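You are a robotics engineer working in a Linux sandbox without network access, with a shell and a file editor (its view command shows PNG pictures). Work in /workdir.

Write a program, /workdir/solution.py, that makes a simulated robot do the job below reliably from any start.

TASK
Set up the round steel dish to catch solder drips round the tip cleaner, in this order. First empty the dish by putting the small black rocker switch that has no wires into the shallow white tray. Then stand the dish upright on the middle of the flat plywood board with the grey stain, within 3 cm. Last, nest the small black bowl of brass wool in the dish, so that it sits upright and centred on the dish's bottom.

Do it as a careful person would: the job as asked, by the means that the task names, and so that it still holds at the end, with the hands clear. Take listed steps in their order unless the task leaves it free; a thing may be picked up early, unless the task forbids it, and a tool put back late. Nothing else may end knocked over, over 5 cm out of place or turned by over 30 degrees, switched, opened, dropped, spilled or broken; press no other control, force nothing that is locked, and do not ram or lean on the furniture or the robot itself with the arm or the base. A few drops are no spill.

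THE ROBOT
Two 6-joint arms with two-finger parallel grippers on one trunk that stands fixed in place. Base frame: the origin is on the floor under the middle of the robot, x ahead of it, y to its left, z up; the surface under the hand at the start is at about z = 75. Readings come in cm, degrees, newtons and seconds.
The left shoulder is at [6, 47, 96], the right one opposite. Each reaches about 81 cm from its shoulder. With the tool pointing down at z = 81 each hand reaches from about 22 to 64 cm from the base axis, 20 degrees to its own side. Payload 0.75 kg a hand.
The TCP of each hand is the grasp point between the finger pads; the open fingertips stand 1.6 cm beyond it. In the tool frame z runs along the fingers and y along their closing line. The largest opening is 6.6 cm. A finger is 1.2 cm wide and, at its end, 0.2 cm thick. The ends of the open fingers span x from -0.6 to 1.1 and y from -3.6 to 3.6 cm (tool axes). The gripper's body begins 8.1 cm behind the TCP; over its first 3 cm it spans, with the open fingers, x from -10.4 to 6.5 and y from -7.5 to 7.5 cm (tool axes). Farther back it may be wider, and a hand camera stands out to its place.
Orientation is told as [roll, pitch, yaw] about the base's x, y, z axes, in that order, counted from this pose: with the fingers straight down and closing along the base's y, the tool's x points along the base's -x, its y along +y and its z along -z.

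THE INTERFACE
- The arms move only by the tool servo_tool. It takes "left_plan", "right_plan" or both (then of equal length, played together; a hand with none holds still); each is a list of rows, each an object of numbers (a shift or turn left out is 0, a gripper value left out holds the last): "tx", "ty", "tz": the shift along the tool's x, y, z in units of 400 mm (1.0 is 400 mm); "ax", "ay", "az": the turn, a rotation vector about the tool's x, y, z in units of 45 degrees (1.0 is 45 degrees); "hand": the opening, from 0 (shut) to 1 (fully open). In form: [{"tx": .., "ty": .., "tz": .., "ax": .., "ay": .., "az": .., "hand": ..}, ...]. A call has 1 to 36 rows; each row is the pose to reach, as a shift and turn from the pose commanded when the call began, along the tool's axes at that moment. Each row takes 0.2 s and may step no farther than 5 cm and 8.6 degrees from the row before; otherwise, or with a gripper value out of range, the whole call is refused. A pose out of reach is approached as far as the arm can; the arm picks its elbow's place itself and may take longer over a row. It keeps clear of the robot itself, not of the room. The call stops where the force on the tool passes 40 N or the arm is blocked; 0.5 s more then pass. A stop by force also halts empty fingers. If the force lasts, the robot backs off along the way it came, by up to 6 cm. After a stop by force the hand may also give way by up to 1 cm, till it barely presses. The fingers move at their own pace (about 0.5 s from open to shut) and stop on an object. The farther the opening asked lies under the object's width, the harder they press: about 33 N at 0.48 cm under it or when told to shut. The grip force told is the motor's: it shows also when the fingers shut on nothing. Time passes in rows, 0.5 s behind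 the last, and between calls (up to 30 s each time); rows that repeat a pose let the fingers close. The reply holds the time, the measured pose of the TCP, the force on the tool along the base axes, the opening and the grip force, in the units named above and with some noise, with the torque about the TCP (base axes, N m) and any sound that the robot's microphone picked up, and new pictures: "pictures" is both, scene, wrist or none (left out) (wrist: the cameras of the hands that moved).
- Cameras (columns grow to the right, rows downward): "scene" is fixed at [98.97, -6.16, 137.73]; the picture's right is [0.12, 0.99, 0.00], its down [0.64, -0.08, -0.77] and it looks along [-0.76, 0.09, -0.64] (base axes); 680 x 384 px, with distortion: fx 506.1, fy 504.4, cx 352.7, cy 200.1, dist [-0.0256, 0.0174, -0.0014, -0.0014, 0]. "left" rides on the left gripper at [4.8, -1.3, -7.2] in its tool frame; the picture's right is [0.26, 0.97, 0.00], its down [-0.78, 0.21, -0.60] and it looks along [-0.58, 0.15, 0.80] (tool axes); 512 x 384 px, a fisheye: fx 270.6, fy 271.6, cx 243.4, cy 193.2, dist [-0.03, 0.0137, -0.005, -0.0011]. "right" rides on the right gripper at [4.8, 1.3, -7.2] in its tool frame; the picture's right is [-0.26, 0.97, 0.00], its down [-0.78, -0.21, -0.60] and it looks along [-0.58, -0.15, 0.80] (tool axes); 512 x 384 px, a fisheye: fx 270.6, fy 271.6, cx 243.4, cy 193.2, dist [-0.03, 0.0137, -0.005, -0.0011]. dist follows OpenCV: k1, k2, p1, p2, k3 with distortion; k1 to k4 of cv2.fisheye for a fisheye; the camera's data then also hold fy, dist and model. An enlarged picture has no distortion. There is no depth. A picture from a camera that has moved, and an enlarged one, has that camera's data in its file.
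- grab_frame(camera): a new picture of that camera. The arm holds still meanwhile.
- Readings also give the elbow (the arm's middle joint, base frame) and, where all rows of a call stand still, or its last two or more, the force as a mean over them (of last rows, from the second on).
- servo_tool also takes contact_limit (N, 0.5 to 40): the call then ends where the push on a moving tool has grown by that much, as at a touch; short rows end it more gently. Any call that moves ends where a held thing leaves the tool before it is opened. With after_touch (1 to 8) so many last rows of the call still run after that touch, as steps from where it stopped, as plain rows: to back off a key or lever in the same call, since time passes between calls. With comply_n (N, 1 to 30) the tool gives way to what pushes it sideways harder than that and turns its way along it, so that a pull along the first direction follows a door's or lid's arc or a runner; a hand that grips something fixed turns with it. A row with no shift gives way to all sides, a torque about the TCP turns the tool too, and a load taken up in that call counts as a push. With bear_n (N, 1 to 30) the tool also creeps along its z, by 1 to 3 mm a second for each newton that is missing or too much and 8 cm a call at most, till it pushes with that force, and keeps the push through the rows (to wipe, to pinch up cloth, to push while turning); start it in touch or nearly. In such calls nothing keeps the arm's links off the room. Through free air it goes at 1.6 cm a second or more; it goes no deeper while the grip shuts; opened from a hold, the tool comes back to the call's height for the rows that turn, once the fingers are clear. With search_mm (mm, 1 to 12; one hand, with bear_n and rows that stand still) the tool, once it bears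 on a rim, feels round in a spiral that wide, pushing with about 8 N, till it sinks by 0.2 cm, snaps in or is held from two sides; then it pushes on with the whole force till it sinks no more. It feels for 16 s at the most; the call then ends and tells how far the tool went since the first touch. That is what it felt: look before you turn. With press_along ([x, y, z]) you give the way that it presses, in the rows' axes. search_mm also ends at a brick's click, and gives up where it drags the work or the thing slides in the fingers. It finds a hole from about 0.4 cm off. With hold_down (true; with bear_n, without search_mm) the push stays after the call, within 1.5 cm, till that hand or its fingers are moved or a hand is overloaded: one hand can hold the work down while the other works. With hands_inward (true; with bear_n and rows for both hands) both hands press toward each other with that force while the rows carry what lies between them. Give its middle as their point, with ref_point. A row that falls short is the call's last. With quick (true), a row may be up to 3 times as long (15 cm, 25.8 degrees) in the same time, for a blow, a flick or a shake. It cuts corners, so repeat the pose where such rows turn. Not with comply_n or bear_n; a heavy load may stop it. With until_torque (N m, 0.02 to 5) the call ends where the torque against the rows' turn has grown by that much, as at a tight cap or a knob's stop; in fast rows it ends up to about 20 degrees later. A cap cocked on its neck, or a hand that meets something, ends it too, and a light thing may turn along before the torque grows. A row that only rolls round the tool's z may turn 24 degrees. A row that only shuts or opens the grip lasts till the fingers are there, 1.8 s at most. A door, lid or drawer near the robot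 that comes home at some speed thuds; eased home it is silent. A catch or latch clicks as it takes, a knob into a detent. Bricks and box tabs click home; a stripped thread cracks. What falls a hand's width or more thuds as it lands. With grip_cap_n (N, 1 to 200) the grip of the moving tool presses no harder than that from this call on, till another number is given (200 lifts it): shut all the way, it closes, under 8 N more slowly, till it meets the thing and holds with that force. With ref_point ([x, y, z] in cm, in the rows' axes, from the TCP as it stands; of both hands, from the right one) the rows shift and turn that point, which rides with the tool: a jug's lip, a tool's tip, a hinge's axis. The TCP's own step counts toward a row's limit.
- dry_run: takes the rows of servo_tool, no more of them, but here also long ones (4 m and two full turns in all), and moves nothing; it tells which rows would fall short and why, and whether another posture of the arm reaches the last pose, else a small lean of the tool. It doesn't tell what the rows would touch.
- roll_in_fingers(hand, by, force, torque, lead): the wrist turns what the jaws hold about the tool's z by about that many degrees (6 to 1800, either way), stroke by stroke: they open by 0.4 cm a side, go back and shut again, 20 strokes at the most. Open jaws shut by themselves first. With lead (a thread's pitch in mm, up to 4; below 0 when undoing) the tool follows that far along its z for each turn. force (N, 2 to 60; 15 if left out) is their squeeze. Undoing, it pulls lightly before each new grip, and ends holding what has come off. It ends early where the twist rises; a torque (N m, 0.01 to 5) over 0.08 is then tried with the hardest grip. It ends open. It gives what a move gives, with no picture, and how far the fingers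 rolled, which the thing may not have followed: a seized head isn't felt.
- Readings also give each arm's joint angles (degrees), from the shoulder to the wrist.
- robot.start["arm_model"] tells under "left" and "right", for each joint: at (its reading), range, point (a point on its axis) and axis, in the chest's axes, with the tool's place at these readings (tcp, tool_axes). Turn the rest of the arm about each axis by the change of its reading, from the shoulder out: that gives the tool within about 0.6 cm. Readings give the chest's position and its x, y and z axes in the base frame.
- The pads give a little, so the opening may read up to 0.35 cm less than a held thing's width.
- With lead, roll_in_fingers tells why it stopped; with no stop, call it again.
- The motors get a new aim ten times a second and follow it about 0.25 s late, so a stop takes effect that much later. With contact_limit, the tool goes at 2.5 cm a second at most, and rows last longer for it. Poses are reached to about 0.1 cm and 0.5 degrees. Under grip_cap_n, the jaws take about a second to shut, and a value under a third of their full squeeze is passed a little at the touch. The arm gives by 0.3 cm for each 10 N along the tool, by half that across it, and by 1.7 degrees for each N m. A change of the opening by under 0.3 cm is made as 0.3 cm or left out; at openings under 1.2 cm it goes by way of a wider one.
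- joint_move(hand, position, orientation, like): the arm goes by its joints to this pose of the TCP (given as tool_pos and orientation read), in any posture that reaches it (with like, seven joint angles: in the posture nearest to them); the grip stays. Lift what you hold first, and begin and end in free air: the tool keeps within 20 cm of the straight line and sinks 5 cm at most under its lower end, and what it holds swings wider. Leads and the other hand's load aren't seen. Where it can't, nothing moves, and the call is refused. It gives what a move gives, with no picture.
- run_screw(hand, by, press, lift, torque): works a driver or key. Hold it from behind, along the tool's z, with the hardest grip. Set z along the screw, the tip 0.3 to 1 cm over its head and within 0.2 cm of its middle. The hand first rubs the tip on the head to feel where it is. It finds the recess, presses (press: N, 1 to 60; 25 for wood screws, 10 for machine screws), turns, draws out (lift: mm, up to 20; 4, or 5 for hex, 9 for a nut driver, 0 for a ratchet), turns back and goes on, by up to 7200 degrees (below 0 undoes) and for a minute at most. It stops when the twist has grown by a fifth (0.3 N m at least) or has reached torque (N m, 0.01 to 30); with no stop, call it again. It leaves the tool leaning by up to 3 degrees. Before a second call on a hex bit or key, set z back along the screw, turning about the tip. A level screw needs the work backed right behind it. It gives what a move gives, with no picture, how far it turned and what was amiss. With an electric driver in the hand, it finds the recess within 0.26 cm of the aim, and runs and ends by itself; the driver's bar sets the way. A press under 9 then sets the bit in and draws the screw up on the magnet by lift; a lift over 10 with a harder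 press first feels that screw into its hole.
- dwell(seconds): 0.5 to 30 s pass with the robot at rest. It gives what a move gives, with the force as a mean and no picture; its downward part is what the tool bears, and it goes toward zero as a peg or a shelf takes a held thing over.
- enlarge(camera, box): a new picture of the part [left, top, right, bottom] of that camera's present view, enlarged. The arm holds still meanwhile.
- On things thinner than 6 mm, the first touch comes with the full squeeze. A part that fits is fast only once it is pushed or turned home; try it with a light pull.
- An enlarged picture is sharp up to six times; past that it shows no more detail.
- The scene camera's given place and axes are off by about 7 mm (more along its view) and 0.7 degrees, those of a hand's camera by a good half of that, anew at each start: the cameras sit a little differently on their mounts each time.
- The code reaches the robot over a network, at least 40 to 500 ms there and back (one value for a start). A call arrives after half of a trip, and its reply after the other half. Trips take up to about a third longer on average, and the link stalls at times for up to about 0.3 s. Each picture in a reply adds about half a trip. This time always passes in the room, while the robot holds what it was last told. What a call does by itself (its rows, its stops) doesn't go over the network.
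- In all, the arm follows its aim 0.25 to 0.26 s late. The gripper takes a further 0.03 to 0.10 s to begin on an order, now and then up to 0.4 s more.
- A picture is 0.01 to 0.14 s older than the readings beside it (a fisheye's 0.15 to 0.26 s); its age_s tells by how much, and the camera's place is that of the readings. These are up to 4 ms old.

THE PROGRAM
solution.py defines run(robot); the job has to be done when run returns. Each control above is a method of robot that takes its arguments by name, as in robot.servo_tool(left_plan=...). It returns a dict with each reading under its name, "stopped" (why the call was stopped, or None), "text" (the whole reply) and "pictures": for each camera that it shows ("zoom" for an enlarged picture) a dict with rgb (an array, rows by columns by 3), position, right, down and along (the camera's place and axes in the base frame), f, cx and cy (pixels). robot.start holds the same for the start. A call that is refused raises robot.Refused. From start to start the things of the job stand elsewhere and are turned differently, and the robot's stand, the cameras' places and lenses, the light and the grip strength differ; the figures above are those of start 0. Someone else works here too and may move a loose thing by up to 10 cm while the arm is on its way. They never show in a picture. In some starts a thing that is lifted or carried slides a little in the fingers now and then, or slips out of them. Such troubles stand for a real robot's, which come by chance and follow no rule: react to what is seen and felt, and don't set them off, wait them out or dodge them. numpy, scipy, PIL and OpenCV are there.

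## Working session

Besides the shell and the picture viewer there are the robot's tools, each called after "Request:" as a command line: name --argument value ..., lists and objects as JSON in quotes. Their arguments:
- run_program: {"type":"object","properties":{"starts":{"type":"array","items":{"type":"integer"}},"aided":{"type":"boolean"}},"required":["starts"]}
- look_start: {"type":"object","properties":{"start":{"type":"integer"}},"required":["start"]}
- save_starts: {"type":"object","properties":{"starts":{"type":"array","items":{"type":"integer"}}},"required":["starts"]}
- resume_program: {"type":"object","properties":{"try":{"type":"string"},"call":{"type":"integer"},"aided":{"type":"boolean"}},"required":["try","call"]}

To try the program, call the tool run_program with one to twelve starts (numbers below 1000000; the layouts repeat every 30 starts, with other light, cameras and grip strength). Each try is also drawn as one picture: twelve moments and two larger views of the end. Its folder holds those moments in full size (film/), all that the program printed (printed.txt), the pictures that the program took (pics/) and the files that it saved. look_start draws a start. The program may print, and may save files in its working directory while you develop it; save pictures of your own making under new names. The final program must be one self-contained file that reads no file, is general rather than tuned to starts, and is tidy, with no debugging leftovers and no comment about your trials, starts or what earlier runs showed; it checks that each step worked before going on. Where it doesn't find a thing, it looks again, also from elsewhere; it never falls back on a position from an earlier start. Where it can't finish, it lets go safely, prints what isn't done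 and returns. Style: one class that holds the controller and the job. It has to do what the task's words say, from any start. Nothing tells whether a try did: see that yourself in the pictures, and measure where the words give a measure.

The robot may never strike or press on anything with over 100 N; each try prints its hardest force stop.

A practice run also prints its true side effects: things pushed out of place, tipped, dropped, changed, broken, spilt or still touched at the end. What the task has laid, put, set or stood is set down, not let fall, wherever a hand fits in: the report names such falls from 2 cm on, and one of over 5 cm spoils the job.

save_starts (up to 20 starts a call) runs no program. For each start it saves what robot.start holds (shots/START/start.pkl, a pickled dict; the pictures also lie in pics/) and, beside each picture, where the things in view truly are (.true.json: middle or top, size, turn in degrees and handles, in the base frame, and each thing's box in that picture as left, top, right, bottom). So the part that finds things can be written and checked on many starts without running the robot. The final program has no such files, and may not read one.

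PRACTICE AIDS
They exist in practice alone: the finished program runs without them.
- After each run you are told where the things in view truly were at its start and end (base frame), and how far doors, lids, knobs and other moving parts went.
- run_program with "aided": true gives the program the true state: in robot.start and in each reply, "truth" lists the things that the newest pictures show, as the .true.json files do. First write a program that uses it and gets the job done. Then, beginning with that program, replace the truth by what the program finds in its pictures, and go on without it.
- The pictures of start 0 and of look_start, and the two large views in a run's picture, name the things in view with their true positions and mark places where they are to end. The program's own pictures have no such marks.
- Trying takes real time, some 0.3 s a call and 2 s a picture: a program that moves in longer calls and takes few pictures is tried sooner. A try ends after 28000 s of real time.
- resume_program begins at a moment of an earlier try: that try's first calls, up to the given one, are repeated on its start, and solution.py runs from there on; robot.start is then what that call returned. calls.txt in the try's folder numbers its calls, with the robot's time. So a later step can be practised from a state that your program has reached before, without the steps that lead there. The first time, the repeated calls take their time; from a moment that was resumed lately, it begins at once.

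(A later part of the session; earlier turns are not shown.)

View /workdir/view/scenes0.png

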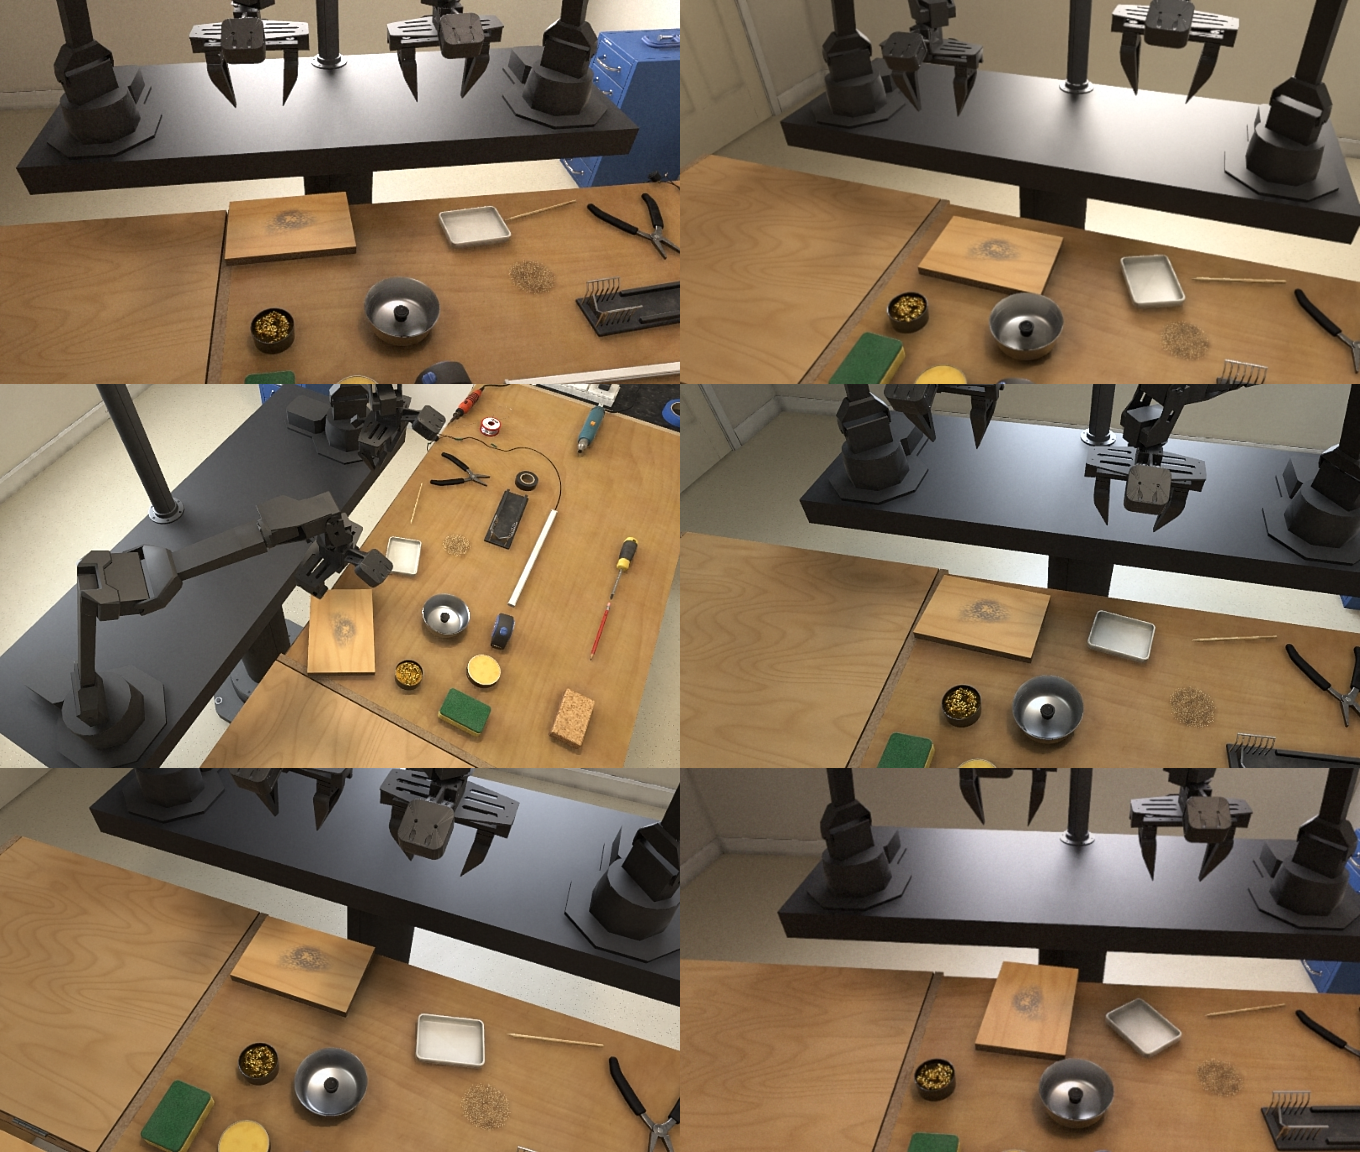

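View /workdir/view/scenes6.png

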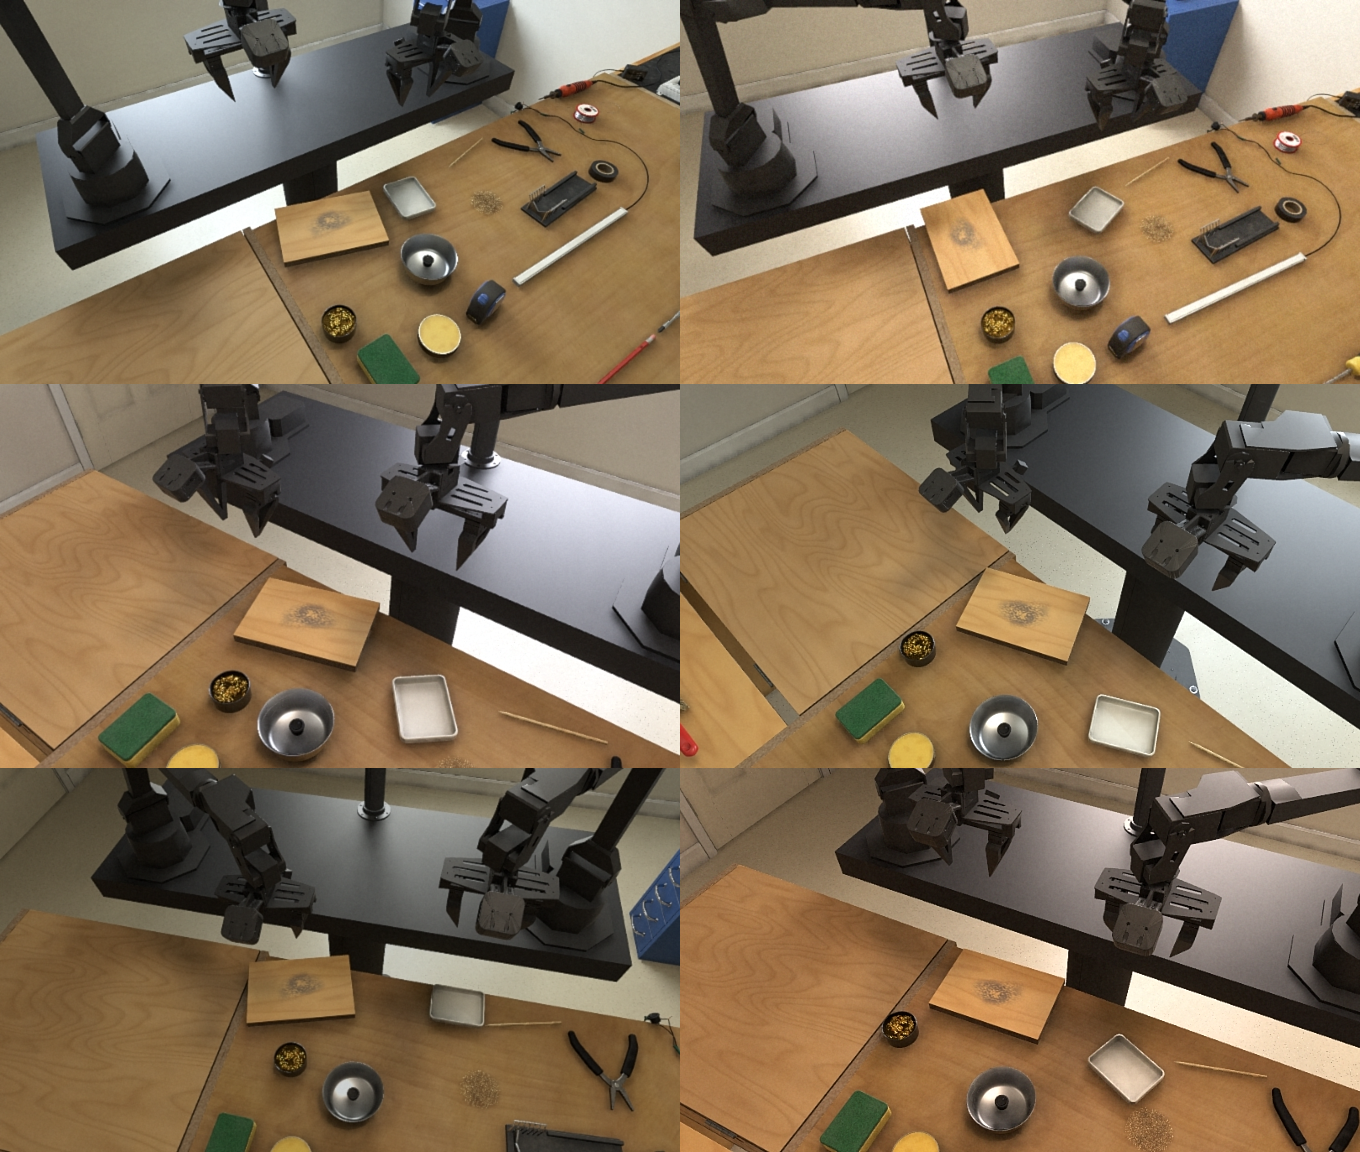

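View /workdir/view/scenes12.png

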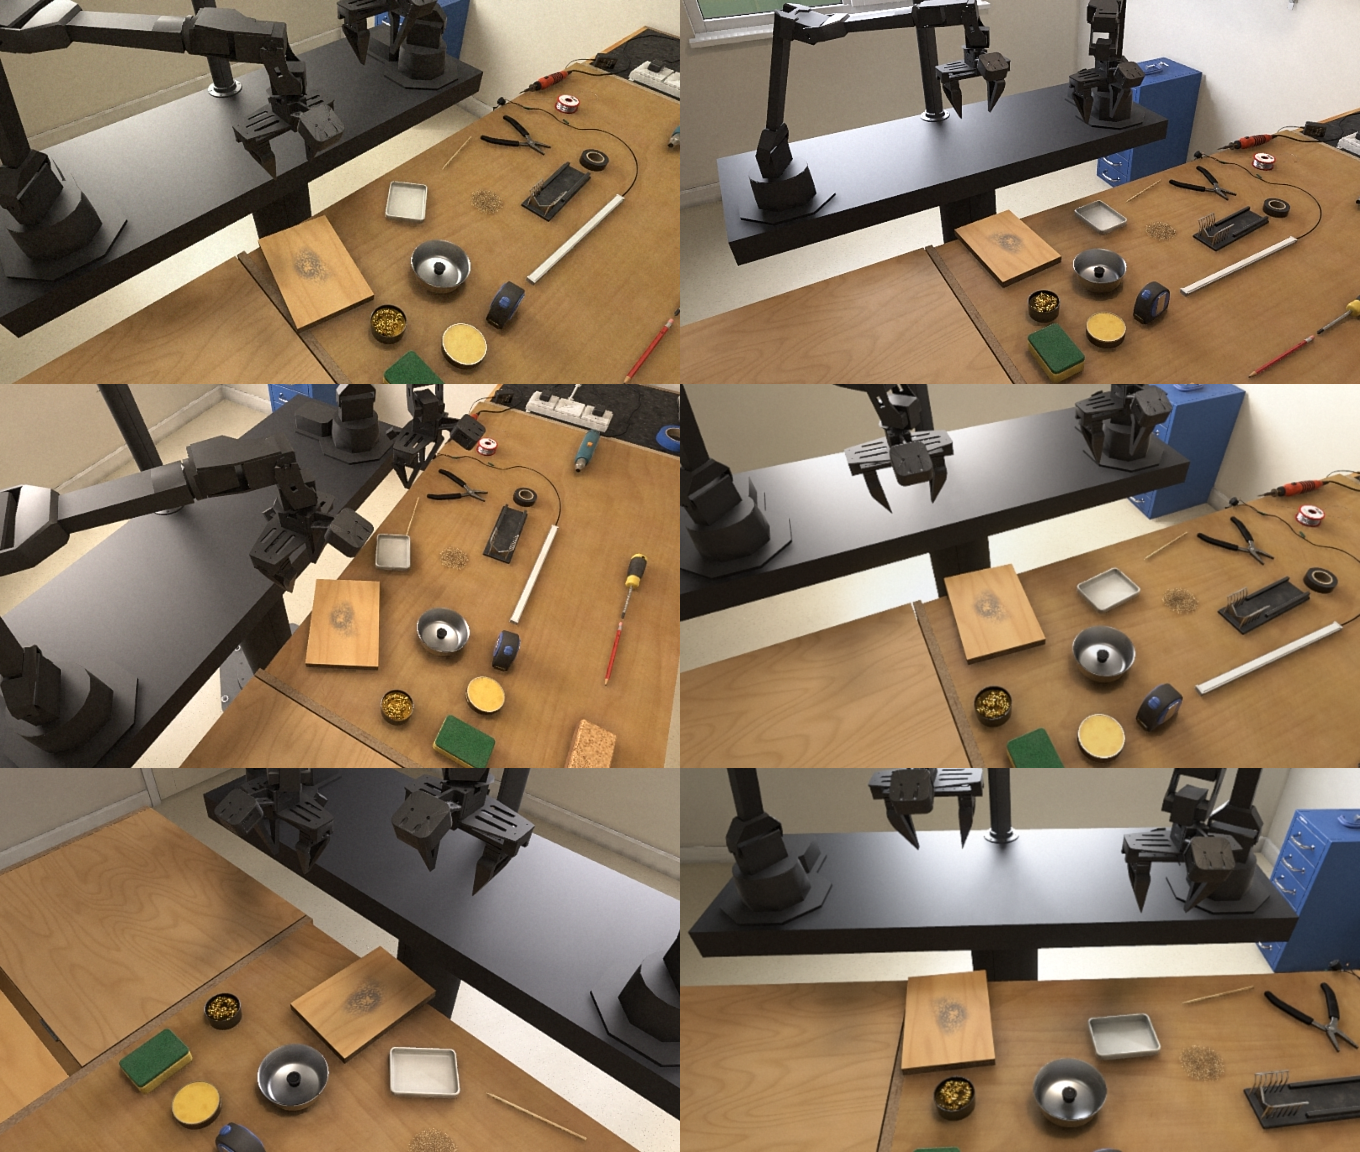

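```bash
cd /workdir; python3 -c "
from PIL import Image
im=Image.new('RGB',(1536,768))
for i in range(3):
    im.paste(Image.open(f'shots/{i}/pics/000_left.png'),(i*512,0))
    im.paste(Image.open(f'shots/{i}/pics/000_right.png'),(i*512,384))
im.save('view/wr.png')
"; python3 - <<'E'
import pickle
for i in range(20):
    s=pickle.load(open(f'/workdir/shots/{i}/start.pkl','rb'))
    p=s['pictures']
    print(i,s['left_orientation'],s['right_orientation'],s['chest position'],[ (c,p[c]['f'],p[c]['cx'],p[c]['cy'],p[c]['model'],p[c]['rgb'].shape[:2]) for c in ['scene','left']], s['left_grip_width'])
E
```

```text
0 [0.6, 0.4, -0.1] [-0.5, 0.4, 0.0] [-0.02, 0.01, 96.01] [('scene', 506.1, 352.7, 200.1, 'radial', (384, 680)), ('left', 270.6, 243.4, 193.2, 'fisheye', (384, 512))] 6.61
1 [0.4, 0.5, 0.0] [-0.6, 0.4, 0.0] [0.0, -0.0, 95.96] [('scene', 515.4, 352.7, 200.1, 'radial', (384, 680)), ('left', 270.6, 243.4, 193.2, 'fisheye', (384, 512))] 6.59
2 [0.6, 0.5, 0.0] [-0.7, 0.5, 0.1] [-0.01, 0.01, 96.0] [('scene', 515.4, 352.7, 200.1, 'radial', (384, 680)), ('left', 270.6, 243.4, 193.2, 'fisheye', (384, 512))] 6.6
3 [0.7, 0.4, -0.1] [-0.6, 0.4, 0.0] [0.0, -0.0, 96.0] [('scene', 471.8, 352.7, 200.1, 'radial', (384, 680)), ('left', 270.6, 243.4, 193.2, 'fisheye', (384, 512))] 6.61
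4 [0.7, 0.5, 0.0] [-0.7, 0.4, 0.1] [0.01, -0.01, 96.0] [('scene', 515.4, 352.7, 200.1, 'radial', (384, 680)), ('left', 270.6, 243.4, 193.2, 'fisheye', (384, 512))] 6.6
5 [0.5, 0.6, 0.0] [-0.6, 0.2, 0.0] [0.01, -0.0, 96.02] [('scene', 494.7, 352.7, 200.1, 'radial', (384, 680)), ('left', 270.6, 243.4, 193.2, 'fisheye', (384, 512))] 6.59
6 [0.6, 0.5, 0.0] [-0.6, 0.3, 0.0] [-0.01, -0.01, 96.01] [('scene', 414.2, 352.7, 200.1, 'radial', (384, 680)), ('left', 270.6, 243.4, 193.2, 'fisheye', (384, 512))] 6.6
7 [0.5, 0.5, 0.0] [-0.8, 0.4, 0.0] [0.01, -0.01, 95.99] [('scene', 420.9, 352.7, 200.1, 'radial', (384, 680)), ('left', 270.6, 243.4, 193.2, 'fisheye', (384, 512))] 6.61
8 [0.7, 0.5, -0.1] [-0.5, 0.6, -0.1] [-0.01, 0.01, 96.0] [('scene', 515.4, 352.7, 200.1, 'radial', (384, 680)), ('left', 270.6, 243.4, 193.2, 'fisheye', (384, 512))] 6.6
9 [0.5, 0.5, 0.0] [-0.6, 0.6, 0.0] [-0.01, -0.01, 96.01] [('scene', 515.4, 352.7, 200.1, 'radial', (384, 680)), ('left', 270.6, 243.4, 193.2, 'fisheye', (384, 512))] 6.6
10 [0.5, 0.6, -0.1] [-0.8, 0.5, 0.1] [0.01, 0.01, 96.01] [('scene', 436.1, 352.7, 200.1, 'radial', (384, 680)), ('left', 270.6, 243.4, 193.2, 'fisheye', (384, 512))] 6.59
11 [0.5, 0.6, -0.1] [-0.4, 0.5, 0.1] [0.0, -0.0, 96.0] [('scene', 496.6, 352.7, 200.1, 'radial', (384, 680)), ('left', 270.6, 243.4, 193.2, 'fisheye', (384, 512))] 6.6
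12 [0.6, 0.4, 0.0] [-0.7, 0.4, 0.0] [-0.0, -0.0, 96.0] [('scene', 424.6, 352.7, 200.1, 'radial', (384, 680)), ('left', 270.6, 243.4, 193.2, 'fisheye', (384, 512))] 6.59
13 [0.6, 0.6, -0.1] [-0.8, 0.4, 0.1] [-0.01, -0.0, 96.02] [('scene', 515.4, 352.7, 200.1, 'radial', (384, 680)), ('left', 270.6, 243.4, 193.2, 'fisheye', (384, 512))] 6.59
14 [0.4, 0.4, 0.0] [-0.6, 0.6, 0.0] [-0.02, -0.01, 96.01] [('scene', 411.7, 352.7, 200.1, 'radial', (384, 680)), ('left', 270.6, 243.4, 193.2, 'fisheye', (384, 512))] 6.59
15 [0.5, 0.6, -0.1] [-0.6, 0.4, 0.0] [0.0, 0.01, 96.01] [('scene', 441.5, 352.7, 200.1, 'radial', (384, 680)), ('left', 270.6, 243.4, 193.2, 'fisheye', (384, 512))] 6.6
16 [0.6, 0.3, 0.0] [-0.7, 0.6, 0.0] [-0.01, -0.01, 96.02] [('scene', 515.4, 352.7, 200.1, 'radial', (384, 680)), ('left', 270.6, 243.4, 193.2, 'fisheye', (384, 512))] 6.6
17 [0.5, 0.6, 0.0] [-0.6, 0.2, -0.1] [-0.01, -0.0, 96.01] [('scene', 484.0, 352.7, 200.1, 'radial', (384, 680)), ('left', 270.6, 243.4, 193.2, 'fisheye', (384, 512))] 6.61
18 [0.5, 0.5, -0.1] [-0.5, 0.8, 0.0] [0.01, -0.01, 95.99] [('scene', 515.4, 352.7, 200.1, 'radial', (384, 680)), ('left', 270.6, 243.4, 193.2, 'fisheye', (384, 512))] 6.59
19 [0.7, 0.5, 0.0] [-0.4, 0.4, 0.1] [0.01, 0.01, 96.01] [('scene', 515.4, 352.7, 200.1, 'radial', (384, 680)), ('left', 270.6, 243.4, 193.2, 'fisheye', (384, 512))] 6.6
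```

View /workdir/view/wr.png

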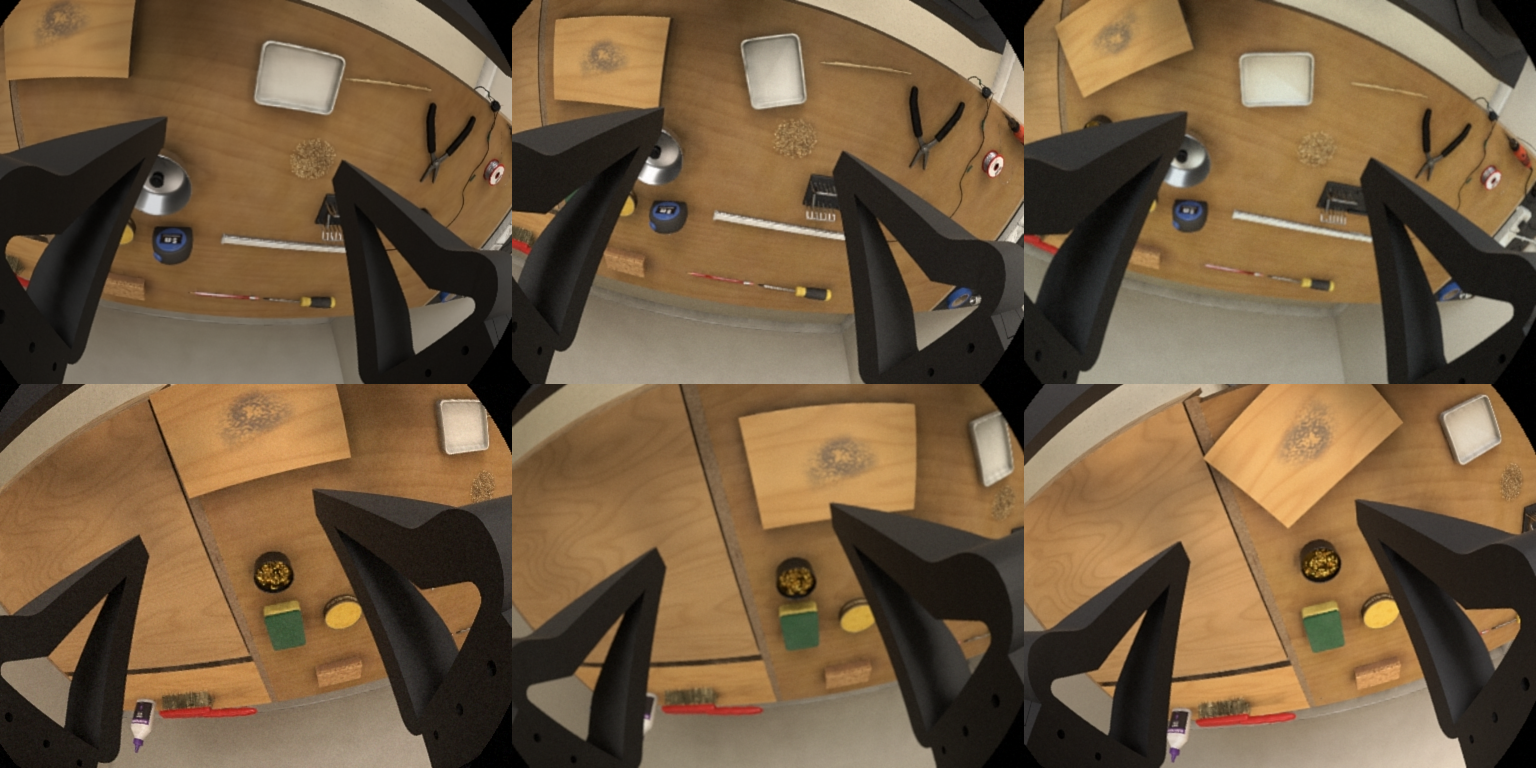

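```bash
cd /workdir; cat > tools/base.py <<'E'
import numpy as np, cv2, pickle
from scipy.spatial.transform import Rotation as Rot
R0=np.diag([-1.,1.,-1.])
SH={'left':np.array([6.,47.,96.]),'right':np.array([6.,-47.,96.])}
def ori2R(o): return Rot.from_euler('xyz',o,degrees=True).as_matrix()@R0
def toolR(heading,lean,roll=0):
    # heading: azimuth toward which the fingers lean; roll about tool z
    return Rot.from_euler('z',heading,degrees=True).as_matrix()@Rot.from_euler('y',-lean,degrees=True).as_matrix()@R0@Rot.from_euler('z',roll,degrees=True).as_matrix()
def head(h,p):
    d=np.array(p[:2])-SH[h][:2]; return np.degrees(np.arctan2(d[1],d[0]))
class C:
    def __init__(s,robot):
        s.r=robot; s.last=robot.start; s.log=[]
    def pose(s,h): return np.array(s.last[h+'_tool_pos']),ori2R(s.last[h+'_orientation'])
    def rows(s,h,p,R,hand=None,step=3.,astep=7.):
        p0,Rc=s.pose(h)
        d=Rc.T@(np.array(p)-p0); w=Rot.from_matrix(Rc.T@R).as_rotvec(degrees=True)
        n=int(max(1,np.ceil(np.linalg.norm(d)/step),np.ceil(np.linalg.norm(w)/astep)))
        n=min(n,36)
        rows=[]
        for i in range(1,n+1):
            t=i/n
            r=dict(zip(['tx','ty','tz','ax','ay','az'],map(float,np.r_[d*t/40,w*t/45])))
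            if hand is not None: r['hand']=hand
            rows.append(r)
        return rows
    def move(s,h,p,R,hand=None,step=3.,astep=7.,**k):
        s.last=s.r.servo_tool(**{h+'_plan':s.rows(h,p,R,hand,step,astep)},**k)
        p1,R1=s.pose(h)
        print(h,'->',np.round(p,2),'err',np.round(p1-p,2),np.round(Rot.from_matrix(R1@R.T).as_rotvec(degrees=True),1),'F',s.last[h+'_ft_force'],'T',s.last[h+'_wrist_torque'],'w',s.last[h+'_grip_width'],s.last[h+'_grasp_force'],s.last[h+'_joint angles'],s.last['stopped'],'t',s.last['time'])
        return s.last
    def grip(s,h,w,n=1,**k):
        s.last=s.r.servo_tool(**{h+'_plan':[{'hand':w/6.6}]*n},**k)
        print(h,'grip',w,'F',s.last[h+'_ft_force'],'T',s.last[h+'_wrist_torque'],'w',s.last[h+'_grip_width'],s.last[h+'_grasp_force'],s.last[h+'_tool_pos'],s.last['stopped'],'t',s.last['time'])
        return s.last
    def snap(s,cam,tag=''):
        r=s.r.grab_frame(camera=cam); s.log.append((tag,cam,r,s.last)); return r['pictures'][cam]
    def zoom(s,cam,box,tag=''):
        r=s.r.enlarge(camera=cam,box=[int(b) for b in box]); s.log.append((tag,'zoom',r,s.last)); return r['pictures']['zoom']
    def save(s): pickle.dump((s.r.start,s.log),open('log.pkl','wb'))
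def proj(pic,P):
    P=np.asarray(P,float); d=P-pic['position']
    x,y,z=d@pic['right'],d@pic['down'],d@pic['along']
    k=pic.get('dist'); m=pic.get('model')
    if m=='fisheye':
        r=np.hypot(x,y)+1e-9; th=np.arctan2(r,z); t2=th*th
        sc=th*(1+t2*(k[0]+t2*(k[1]+t2*(k[2]+t2*k[3]))))/r
        a,b=x*sc,y*sc
    else:
        a,b=x/z,y/z
        if k is not None:
            r2=a*a+b*b; g=1+r2*(k[0]+r2*(k[1]+r2*k[4]))
            a,b=a*g+2*k[2]*a*b+k[3]*(r2+2*a*a), b*g+k[2]*(r2+2*b*b)+2*k[3]*a*b
    return np.stack([pic['f']*a+pic['cx'],pic.get('fy',pic['f'])*b+pic['cy']],-1)
def truth(r):
    return {t['name']:t for t in r['truth'] if 'centre' in t}
E
cat > tools/e1.py <<'E'
def run(robot):
    c=C(robot)
    print(type(robot.start['truth']), robot.start['truth'])
    T=truth(robot.start)
    sc=robot.start['pictures']['scene']
    for n in ['steel dish','brass wool tip cleaner','sleeve tray']:
        u=proj(sc,T[n]['centre'])
        z=c.zoom('scene',[u[0]-56,max(0,u[1]-40),u[0]+56,min(384,u[1]+40)],n)
        print({k:(v if k!='rgb' else v.shape) for k,v in z.items()})
    print(c.log[-1][2]['text'], c.log[-1][2].keys())
    D=np.array(T['steel dish']['centre']); B=np.array(T['brass wool tip cleaner']['centre'])
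    def look(h,P,lean,back,tag,box=60):
        R=toolR(head(h,P),lean)
        c.move(h,P-R[:,2]*back,R); c.move(h,P-R[:,2]*back,R)
        p=c.snap(h,tag); u=proj(p,P)
        z=c.zoom(h,[max(0,u[0]-box),max(0,u[1]-box),u[0]+box,u[1]+box],tag)
        print({k:(v if k!='rgb' else v.shape) for k,v in z.items()})
    look('left',D,20,14,'dish1',80)
    look('left',D,25,7,'dish2',110)
    c.zoom('scene',[200,0,540,384],'arm')
    R=toolR(head('left',D),0)
    print(robot.dry_run(left_plan=c.rows('left',D,R,step=100,astep=100))['text'])
    c.move('left',[35,25,103],toolR(0,0))
    look('right',B,15,12,'bowl1')
    look('right',B,20,6,'bowl2',80)
    look('right',B,45,8,'bowl3',80)
    c.zoom('scene',[130,170,400,384],'arm')
    c.save()
E
cat tools/base.py tools/e1.py > solution.py
```

```text
(no output)
```

Request:
run_program --starts '[0]' --aided true

```text
start 0: the program ran to its end; ended at 21 s after 27 calls; force stops 0; side effects: none; picture: runs/002_start0/film.png
truly, at the start (base frame, cm): spare rocker switch middle [53.0, 5.0, 76.5], turned -90.0 degrees; sleeve tray top [34.6, 21.7, 75.4], turned -86.0 degrees; steel dish middle [53.0, 5.0, 77.0], turned -90.0 degrees; plywood offcut middle [30.8, -11.1, 75.9], turned -89.0 degrees; brass wool tip cleaner middle [53.5, -13.8, 76.4], turned -64.0 degrees; sleeve tray middle [34.6, 21.7, 75.8], turned -86.0 degrees; spare switch rocker middle [53.0, 5.0, 77.6], turned to -8.0 degrees (shut -8.0, open 8.0); wooden stick middle [31.0, 36.0, 75.2], turned -76.0 degrees; tape measure middle [66.0, 8.0, 78.3], turned -80.0 degrees; sponge middle [66.0, -14.0, 76.6]; wax tin middle [66.0, -3.0, 76.0], turned -90.0 degrees
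truly, at the end (base frame, cm): spare rocker switch middle [53.0, 5.0, 76.5], turned -90.0 degrees; sleeve tray top [34.6, 21.7, 75.4], turned -86.0 degrees; steel dish middle [53.0, 5.0, 77.0], turned -90.0 degrees; plywood offcut middle [30.8, -11.1, 75.9], turned -89.0 degrees; brass wool tip cleaner middle [53.5, -7.6, 76.4], turned -64.0 degrees; sponge middle [66.0, -14.0, 76.6]; spare switch rocker middle [53.0, 5.0, 77.6], turned to -8.0 degrees (shut -8.0, open 8.0); wax tin middle [66.0, -3.0, 76.0], turned -90.0 degrees; sleeve tray middle [34.6, 21.7, 75.8], turned -86.0 degrees; wooden stick middle [31.0, 36.0, 75.2], turned -76.0 degrees; tape measure middle [66.0, 8.0, 78.3], turned -80.0 degrees; pliers handle middle [36.8, 49.0, 75.5], turned to 41.0 degrees (shut 0.0, open 44.0); soldering iron rest middle [55.0, 43.0, 77.7], turned -86.0 degrees; hinged desk lid middle [45.0, -53.0, 72.9], turned to -0.0 degrees (shut 0.0, open 80.0); flat-nose pliers middle [37.4, 55.1, 75.6], turned -90.0 degrees; sanding block middle [86.5, -4.0, 76.5], turned -90.0 degrees
truly, parts that move: spare switch rocker turns from -8 (shut) to 8 (open) degrees: -8 at the start, -8 to -8 on the way, -8 at the end; pliers handle turns from 0 (shut) to 44 (open) degrees: 41 at the start, 41 to 41 on the way, 41 at the end; hinged desk lid turns from 0 (shut) to 80 (open) degrees: -0 at the start, -0 to -0 on the way, -0 at the end
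n': array([44.6 , 11.  , 87.78]), 'right': array([ 0.4702,  0.8761, -0.1074]), 'down': array([ 0.4715, -0.1464,  0.8696]), 'along': array([ 0.746 , -0.4595, -0.4819]), 'f': 469.1, 'cx': 265.1, 'cy': 457.1, 'age_s': 0.216, 'rgb': (512, 512, 3)}
left hand would fall short: row 1 (row 1: joint 2 at its end (1 is at the shoulder); short by 1.7 cm and 6.0 degrees; no clear posture reaches the last pose from here; it does with the tool turned by [-20.0, -22.0, 0.0] degrees about the base axes)
left -> [ 35  25 103] err [-0.06 -0.21 -1.32] [ 0.8  0.7 -0.7] F [12.6, -11.5, 0.5] T [-0.15, -0.29, -0.07] w 6.61 0.0 [37.6, 2.2, 0.0, 95.6, -0.2, 83.2, 36.9] None t 11.2
right -> [ 50.95 -15.58  87.99] err [-0.61 -0.17  0.2 ] [ 0.1  0.4 -0.1] F [-13.8, -9.3, 0.8] T [-0.25, 0.2, -0.01] w 6.61 0.1 [35.1, 32.4, 0.0, 78.3, 0.3, 54.6, 0.1] None t 13.5
right -> [ 50.95 -15.58  87.99] err [ 0.25  0.27 -0.05] [ 0.4 -0.3  0. ] F [-15.4, -10.3, -0.5] T [0.2, -0.11, -0.03] w 6.61 0.1 [35.0, 34.0, 0.0, 76.2, 0.2, 54.4, -0.1] None t 14.6
{'position': array([ 45.16, -17.95,  93.84]), 'right': array([-0.3528,  0.9331,  0.0702]), 'down': array([0.6009, 0.1683, 0.7814]), 'along': array([ 0.7173,  0.3178, -0.6201]), 'f': 897.4, 'cx': 274.1, 'cy': 686.6, 'age_s': 0.182, 'rgb': (512, 512, 3)}
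right -> [ 51.82 -14.98  82.04] err [0.25 0.02 0.58] [-0.1 -0.3  0.2] F [1.5, 1.4, 4.6] T [-0.09, 0.25, -0.04] w 6.61 0.1 [34.9, 37.8, 0.0, 81.6, -0.3, 40.5, -0.2] None t 16.2
right -> [ 51.82 -14.98  82.04] err [ 0.18 -0.03 -0.01] [-0.1 -0.2 -0. ] F [3.3, 0.5, 5.5] T [-0.3, 0.21, 0.07] w 6.61 0.1 [34.9, 38.3, 0.0, 81.9, -0.3, 39.8, 0.0] None t 17.2
{'position': array([ 45.5 , -17.9 ,  87.27]), 'right': array([-0.3565,  0.9304,  0.0849]), 'down': array([0.545 , 0.1334, 0.8277]), 'along': array([ 0.7588,  0.3414, -0.5547]), 'f': 725.4, 'cx': 253.9, 'cy': 511.6, 'age_s': 0.171, 'rgb': (512, 512, 3)}
right -> [ 48.86 -17.04  82.06] err [-0.16 -0.22 -2.02] [-1.1  2.2 -0.5] F [12.3, 6.2, -10.4] T [-0.16, 0.15, 0.05] w 6.61 0.1 [34.8, 30.8, 0.0, 112.3, 0.0, -5.7, 0.5] None t 19.3
right -> [ 48.86 -17.04  82.06] err [-0.04  0.01 -0.01] [ 0.1 -0.2  0.4] F [11.7, 8.7, -8.5] T [-0.18, 0.3, -0.09] w 6.61 0.1 [34.9, 28.2, 0.0, 113.3, -2.5, -6.6, 2.0] None t 20.2
{'position': array([ 41.07, -20.9 ,  83.9 ]), 'right': array([-0.4132,  0.8928,  0.1796]), 'down': array([ 0.218 , -0.0945,  0.9714]), 'along': array([ 0.8841,  0.4405, -0.1557]), 'f': 701.9, 'cx': 267.5, 'cy': 538.0, 'age_s': 0.177, 'rgb': (512, 512, 3)}
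```

```bash
cd /workdir; ls -R runs/002_start0; cat runs/002_start0/printed.txt | cut -c1-1500 | head -50; cat runs/002_start0/calls.txt | cut -c1-200
```

```text
runs/002_start0:
calls.txt
film
film.png
log.pkl
pics
printed.txt
solution.py

runs/002_start0/film:
00_0s.png
01_0s.png
02_6s.png
03_6s.png
04_6s.png
05_11s.png
06_11s.png
07_16s.png
08_16s.png
09_16s.png
10_21s.png
11_21s.png

runs/002_start0/pics:
000_left.json
000_left.png
000_right.json
000_right.png
000_scene.json
000_scene.png
001_zoom.json
001_zoom.png
002_zoom.json
002_zoom.png
003_zoom.json
003_zoom.png
006_left.json
006_left.png
007_zoom.json
007_zoom.png
011_left.json
011_left.png
012_zoom.json
012_zoom.png
013_zoom.json
013_zoom.png
019_right.json
019_right.png
020_zoom.json
020_zoom.png
024_right.json
024_right.png
025_zoom.json
025_zoom.png
028_right.json
028_right.png
029_zoom.json
029_zoom.png
030_zoom.json
030_zoom.png
<class 'list'> [{'name': 'spare rocker switch', 'centre': [53.0, 5.0, 76.5], 'size': [2.3, 2.3, 2.3], 'yaw': -90.0, 'tilt': 0, 'foot_top_z': [75.4, 77.7]}, {'name': 'sleeve tray', 'top': [34.6, 21.7, 75.4], 'size': [10.4, 7.9], 'yaw': -86.0}, {'name': 'steel dish', 'centre': [53.0, 5.0, 77.0], 'size': [11.0, 10.7, 4.1], 'yaw': -90.0, 'tilt': 0, 'foot_top_z': [75.0, 79.1]}, {'name': 'plywood offcut', 'centre': [30.8, -11.1, 75.9], 'size': [22.0, 15.0, 1.8], 'yaw': -89.0, 'tilt': 0, 'foot_top_z': [75.0, 76.8]}, {'name': 'brass wool tip cleaner', 'centre': [53.5, -13.8, 76.4], 'size': [6.2, 6.0, 2.8], 'yaw': -64.0, 'tilt': 0, 'foot_top_z': [75.0, 77.8]}, {'name': 'sleeve tray', 'centre': [34.6, 21.7, 75.8], 'size': [11.0, 8.5, 1.6], 'yaw': -86.0, 'tilt': 0, 'foot_top_z': [75.0, 76.6]}, {'name': 'spare switch rocker', 'centre': [53.0, 5.0, 77.6], 'moves': 'turns', 'axis': [0.0, -1.0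, 0.0], 'pivot': [53.0, 5.0, 77.5], 'now': -8.0, 'shut_open': [-8.0, 8.0]}, {'name': 'wooden stick', 'centre': [31.0, 36.0, 75.2], 'size': [15.8, 0.4, 0.5], 'yaw': -76.0, 'tilt': 0, 'foot_top_z': [75.0, 75.5]}, {'name': 'tape measure', 'centre': [66.0, 8.0, 78.3], 'size': [7.2, 3.2, 6.7], 'yaw': -80.0, 'tilt': 1, 'foot_top_z': [75.0, 81.7]}, {'name': 'sponge', 'centre': [66.0, -14.0, 76.6], 'corners': [[70.5, -17.0, 77.9], [70.5, -11.0, 75.3], [61.5, -11.0, 75.3], [61.5, -17.0, 75.3]], 'top_z': 78.2}, {'name': 'wax tin', 'centre': [66.0, -3.0, 76.0], 'size': [7.2, 7.2, 2.0], 'yaw': -90.0, 'tilt': 0, 'f
{'position': array([ 98.97,  -6.16, 137.73]), 'right': array([0.1191, 0.9929, 0.    ]), 'down': array([ 0.6359, -0.0763, -0.768 ]), 'along': array([-0.7626,  0.0915, -0.6404]), 'f': 2406.5, 'cx': 161.5, 'cy': -338.8, 'age_s': 0.12, 'rgb': (385, 680, 3)}
{'position': array([ 98.97,  -6.16, 137.73]), 'right': array([0.1191, 0.9929, 0.    ]), 'down': array([ 0.6359, -0.0763, -0.768 ]), 'along': array([-0.7626,  0.0915, -0.6404]), 'f': 2403.9, 'cx': 767.1, 'cy': -419.5, 'age_s': 0.129, 'rgb': (385, 680, 3)}
{'position': array([ 98.97,  -6.16, 137.73]), 'right': array([0.1191, 0.9929, 0.    ]), 'down': array([ 0.6359, -0.0763, -0.768 ]), 'along': array([-0.7626,  0.0915, -0.6404]), 'f': 2416.5, 'cx': -188.9, 'cy': 76.9, 'age_s': 0.139, 'rgb': (385, 680, 3)}
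4.77 times; it has an f, cx and cy of its own dict_keys(['stopped', 'text', '4.77 times; it has an f, cx and cy of its own', 'truth', 'pictures'])
left -> [49.43  8.19 90.16] err [-0.45  0.07  0.36] [0.1 0.2 0.1] F [-14.6, 12.4, -0.2] T [0.28, 0.19, -0.02] w 6.61 0.1 [42.0, 35.1, 0.0, 69.9, 0.0, 55.2, 0.3] None t 3.3
left -> [49.43  8.19 90.16] err [ 0.18 -0.15  0.09] [-0.3 -0.1 -0.2] F [-16.6, 12.6, -2.0] T [-0.11, -0.23, 0.01] w 6.61 0.1 [41.7, 36.3, 0.0, 68.6, 0.3, 54.9, -0.3] None t 4.2
{'position': array([43.57, 11.81, 95.35]), 'right': array([ 0.4669,  0.8796, -0.0913]), 'down': array([ 0.5254, -0.193 ,  0.8287]), 'along': array([ 0.7113, -0.4349, -0.5522]), 'f': 650.6, 'cx': 253.7, 'cy': 596.6, 'age_s': 0.223, 'rgb': (512, 512, 3)}
left -> [50.79  6.97 83.34] err [ 0.39 -0.16  0.56] [-0.3 -0.3  0.1] F [2.1, -1.9, 5.6] T [0.23, 0.17, -0.03] w 6.61 0.1 [41.7, 42.2, 0.0, 72.1, 0.0, 40.4, -0.1] None t 6.2
left -> [50.79  6.97 83.34] err [ 0.16  0.04 -0.04] [-0.1 -0.1  0.1] F [1.9, -2.0, 4.6] T [0.16, 0.15, -0.03] w 6.61 0.1 [41.7, 42.3, 0.0, 73.0, 0.0, 39.7, -0.1] None t 7.0
{'position': array([44.6 , 11.  , 87.78]), 'right': array([ 0.4702,  0.8761, -0.1074]), 'down': array([ 0.4715, -0.1464,  0.8696]), 'along': array([ 0.746 , -0.4595, -0.4819]), 'f': 469.1, 'cx': 265.1, 'cy': 457.1, 'age_s': 0.216, 'rgb': (512, 512, 3)}
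left hand would fall short: row 1 (row 1: joint 2 at its end (1 is at the shoulder); short by 1.7 cm and 6.0 degrees; no clear posture reaches the last pose from here; it does with the tool turned by [-20.0, -22.0, 0.0] degrees about the base axes)
left -> [ 35  25 103] err [-0.06 -0.21 -1.32] [ 0.8  0.7 -0.7] F [12.6, -11.5, 0.5] T [-0.15, -0.29, -0.07] w 6.61 0.0 [37.6, 2.2, 0.0, 95.6, -0.2, 83.2, 36.9] None t 11.2
right -> [ 50.95 -15.58  87.99] err [-0.61 -0.17  0.2 ] [ 0.1  0.4 -0.1] F [-13.8, -9.3, 0.8] T [-0.25, 0.2, -0.01] w 6.61 0.1 [35.1, 32.4, 0.0, 78.3, 0.3, 54.6, 0.1] None t 13.5
right -> [ 50.95 -15.58  87.99] err [ 0.25  0.27 -0.05] [ 0.4 -0.3  0. ] F [-15.4, -10.3, -0.5] T [0.2, -0.11, -0.03] w 6.61 0.1 [35.0, 34.0, 0.0, 76.2, 0.2, 54.4, -0.1] None t 14.6
{'position': array([ 45.16, -17.95,  93.84]), 'right': array([-0.3528,  0.9331,  0.0702]), 'down': array([0.6009, 0.1683, 0.7814]), 'along': array([ 0.7173,  0.3178, -0.6201]), 'f': 897.4, 'cx': 274.1, 'cy': 686.6, 'age_s': 0.182, 'rgb': (512, 512, 3)}
right -> [ 51.82 -14.98  82.04] err [0.25 0.02 0.58] [-0.1 -0.3  0.2] F [1.5, 1.4, 4.6] T [-0.09, 0.25, -0.04] w 6.61 0.1 [34.9, 37.8, 0.0, 81.6, -0.3, 40.5, -0.2] None t 16.2
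right -> [ 51.82 -14.98  82.04] err [ 0.18 -0.03 -0.01] [-0.1 -0.2 -0. ] F [3.3, 0.5, 5.5] T [-0.3, 0.21, 0.07] w 6.61 0.1 [34.9, 38.3, 0.0, 81.9, -0.3, 39.8, 0.0] None t 17.2
{'position': array([ 45.5 , -17.9 ,  87.27]), 'right': array([-0.3565,  0.9304,  0.0849]), 'down': array([0.545 , 0.1334, 0.8277]), 'along': array([ 0.7588,  0.3414, -0.5547]), 'f': 725.4, 'cx': 253.9, 'cy': 511.6, 'age_s': 0.171, 'rgb': (512, 512, 3)}
right -> [ 48.86 -17.04  82.06] err [-0.16 -0.22 -2.02] [-1.1  2.2 -0.5] F [12.3, 6.2, -10.4] T [-0.16, 0.15, 0.05] w 6.61 0.1 [34.8, 30.8, 0.0, 112.3, 0.0, -5.7, 0.5] None t 19.3
right -> [ 48.86 -17.04  82.06] err [-0.04  0.01 -0.01] [ 0.1 -0.2  0.4] F [11.7, 8.7, -8.5] T [-0.18, 0.3, -0.09] w 6.61 0.1 [34.9, 28.2, 0.0, 113.3, -2.5, -6.6, 2.0] None t 20.2
{'position': array([ 41.07, -20.9 ,  83.9 ]), 'right': array([-0.4132,  0.8928,  0.1796]), 'down': array([ 0.218 , -0.0945,  0.9714]), 'along': array([ 0.8841,  0.4405, -0.1557]), 'f': 701.9, 'cx': 267.5, 'cy': 538.0, 'age_s': 0.177, 'rgb': (512, 512, 3)}
1 0.2 s enlarge
2 0.5 s enlarge
3 0.9 s enlarge
4 3.3 s servo_tool
5 4.2 s servo_tool
6 4.4 s grab_frame
7 4.7 s enlarge
8 6.2 s servo_tool
9 7.0 s servo_tool
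10 7.2 s grab_frame
11 7.5 s enlarge
12 7.8 s enlarge
13 8.2 s dry_run
14 11.2 s servo_tool
15 13.5 s servo_tool
16 14.6 s servo_tool
17 14.8 s grab_frame
18 15.1 s enlarge
19 16.2 s servo_tool
20 17.2 s servo_tool
21 17.4 s grab_frame
22 17.7 s enlarge
23 19.3 s servo_tool
24 20.2 s servo_tool
25 20.4 s grab_frame
26 20.7 s enlarge
27 21.0 s enlarge
```

View /workdir/runs/002_start0/film.png

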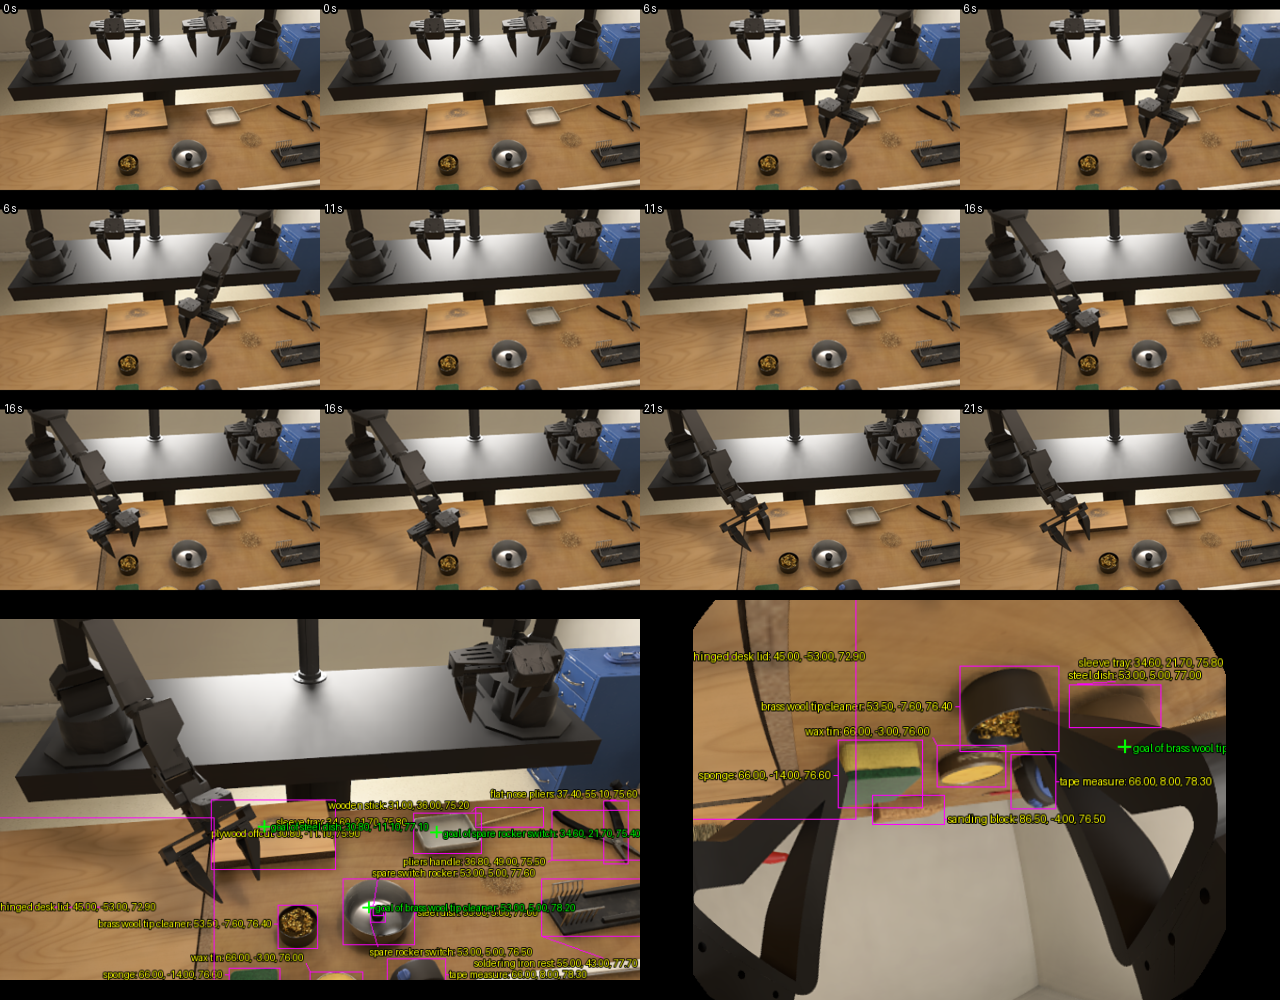

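```bash
cd /workdir; cat > tools/sheet.py <<'E'
import sys
from PIL import Image, ImageDraw
out,cols=sys.argv[1],int(sys.argv[2]); fs=sys.argv[3:]
ims=[Image.open(f).convert('RGB') for f in fs]
w=max(i.width for i in ims); h=max(i.height for i in ims)
S=Image.new('RGB',(w*cols,h*((len(ims)+cols-1)//cols)))
for k,(i,f) in enumerate(zip(ims,fs)):
    ImageDraw.Draw(i).text((3,3),'/'.join(f.split('/')[-3:]),fill=(0,255,0))
    S.paste(i,((k%cols)*w,(k//cols)*h))
if S.width>1800: S=S.resize((1800,S.height*1800//S.width),Image.LANCZOS)
S.save(out)
E
P=runs/002_start0/pics; python3 tools/sheet.py view/a.png 2 $P/001_zoom.png $P/002_zoom.png $P/003_zoom.png $P/013_zoom.png;  python3 tools/sheet.py view/b.png 3 $P/006_left.png $P/007_zoom.png $P/012_zoom.png $P/020_zoom.png $P/025_zoom.png $P/029_zoom.png
```

```text
(no output)
```

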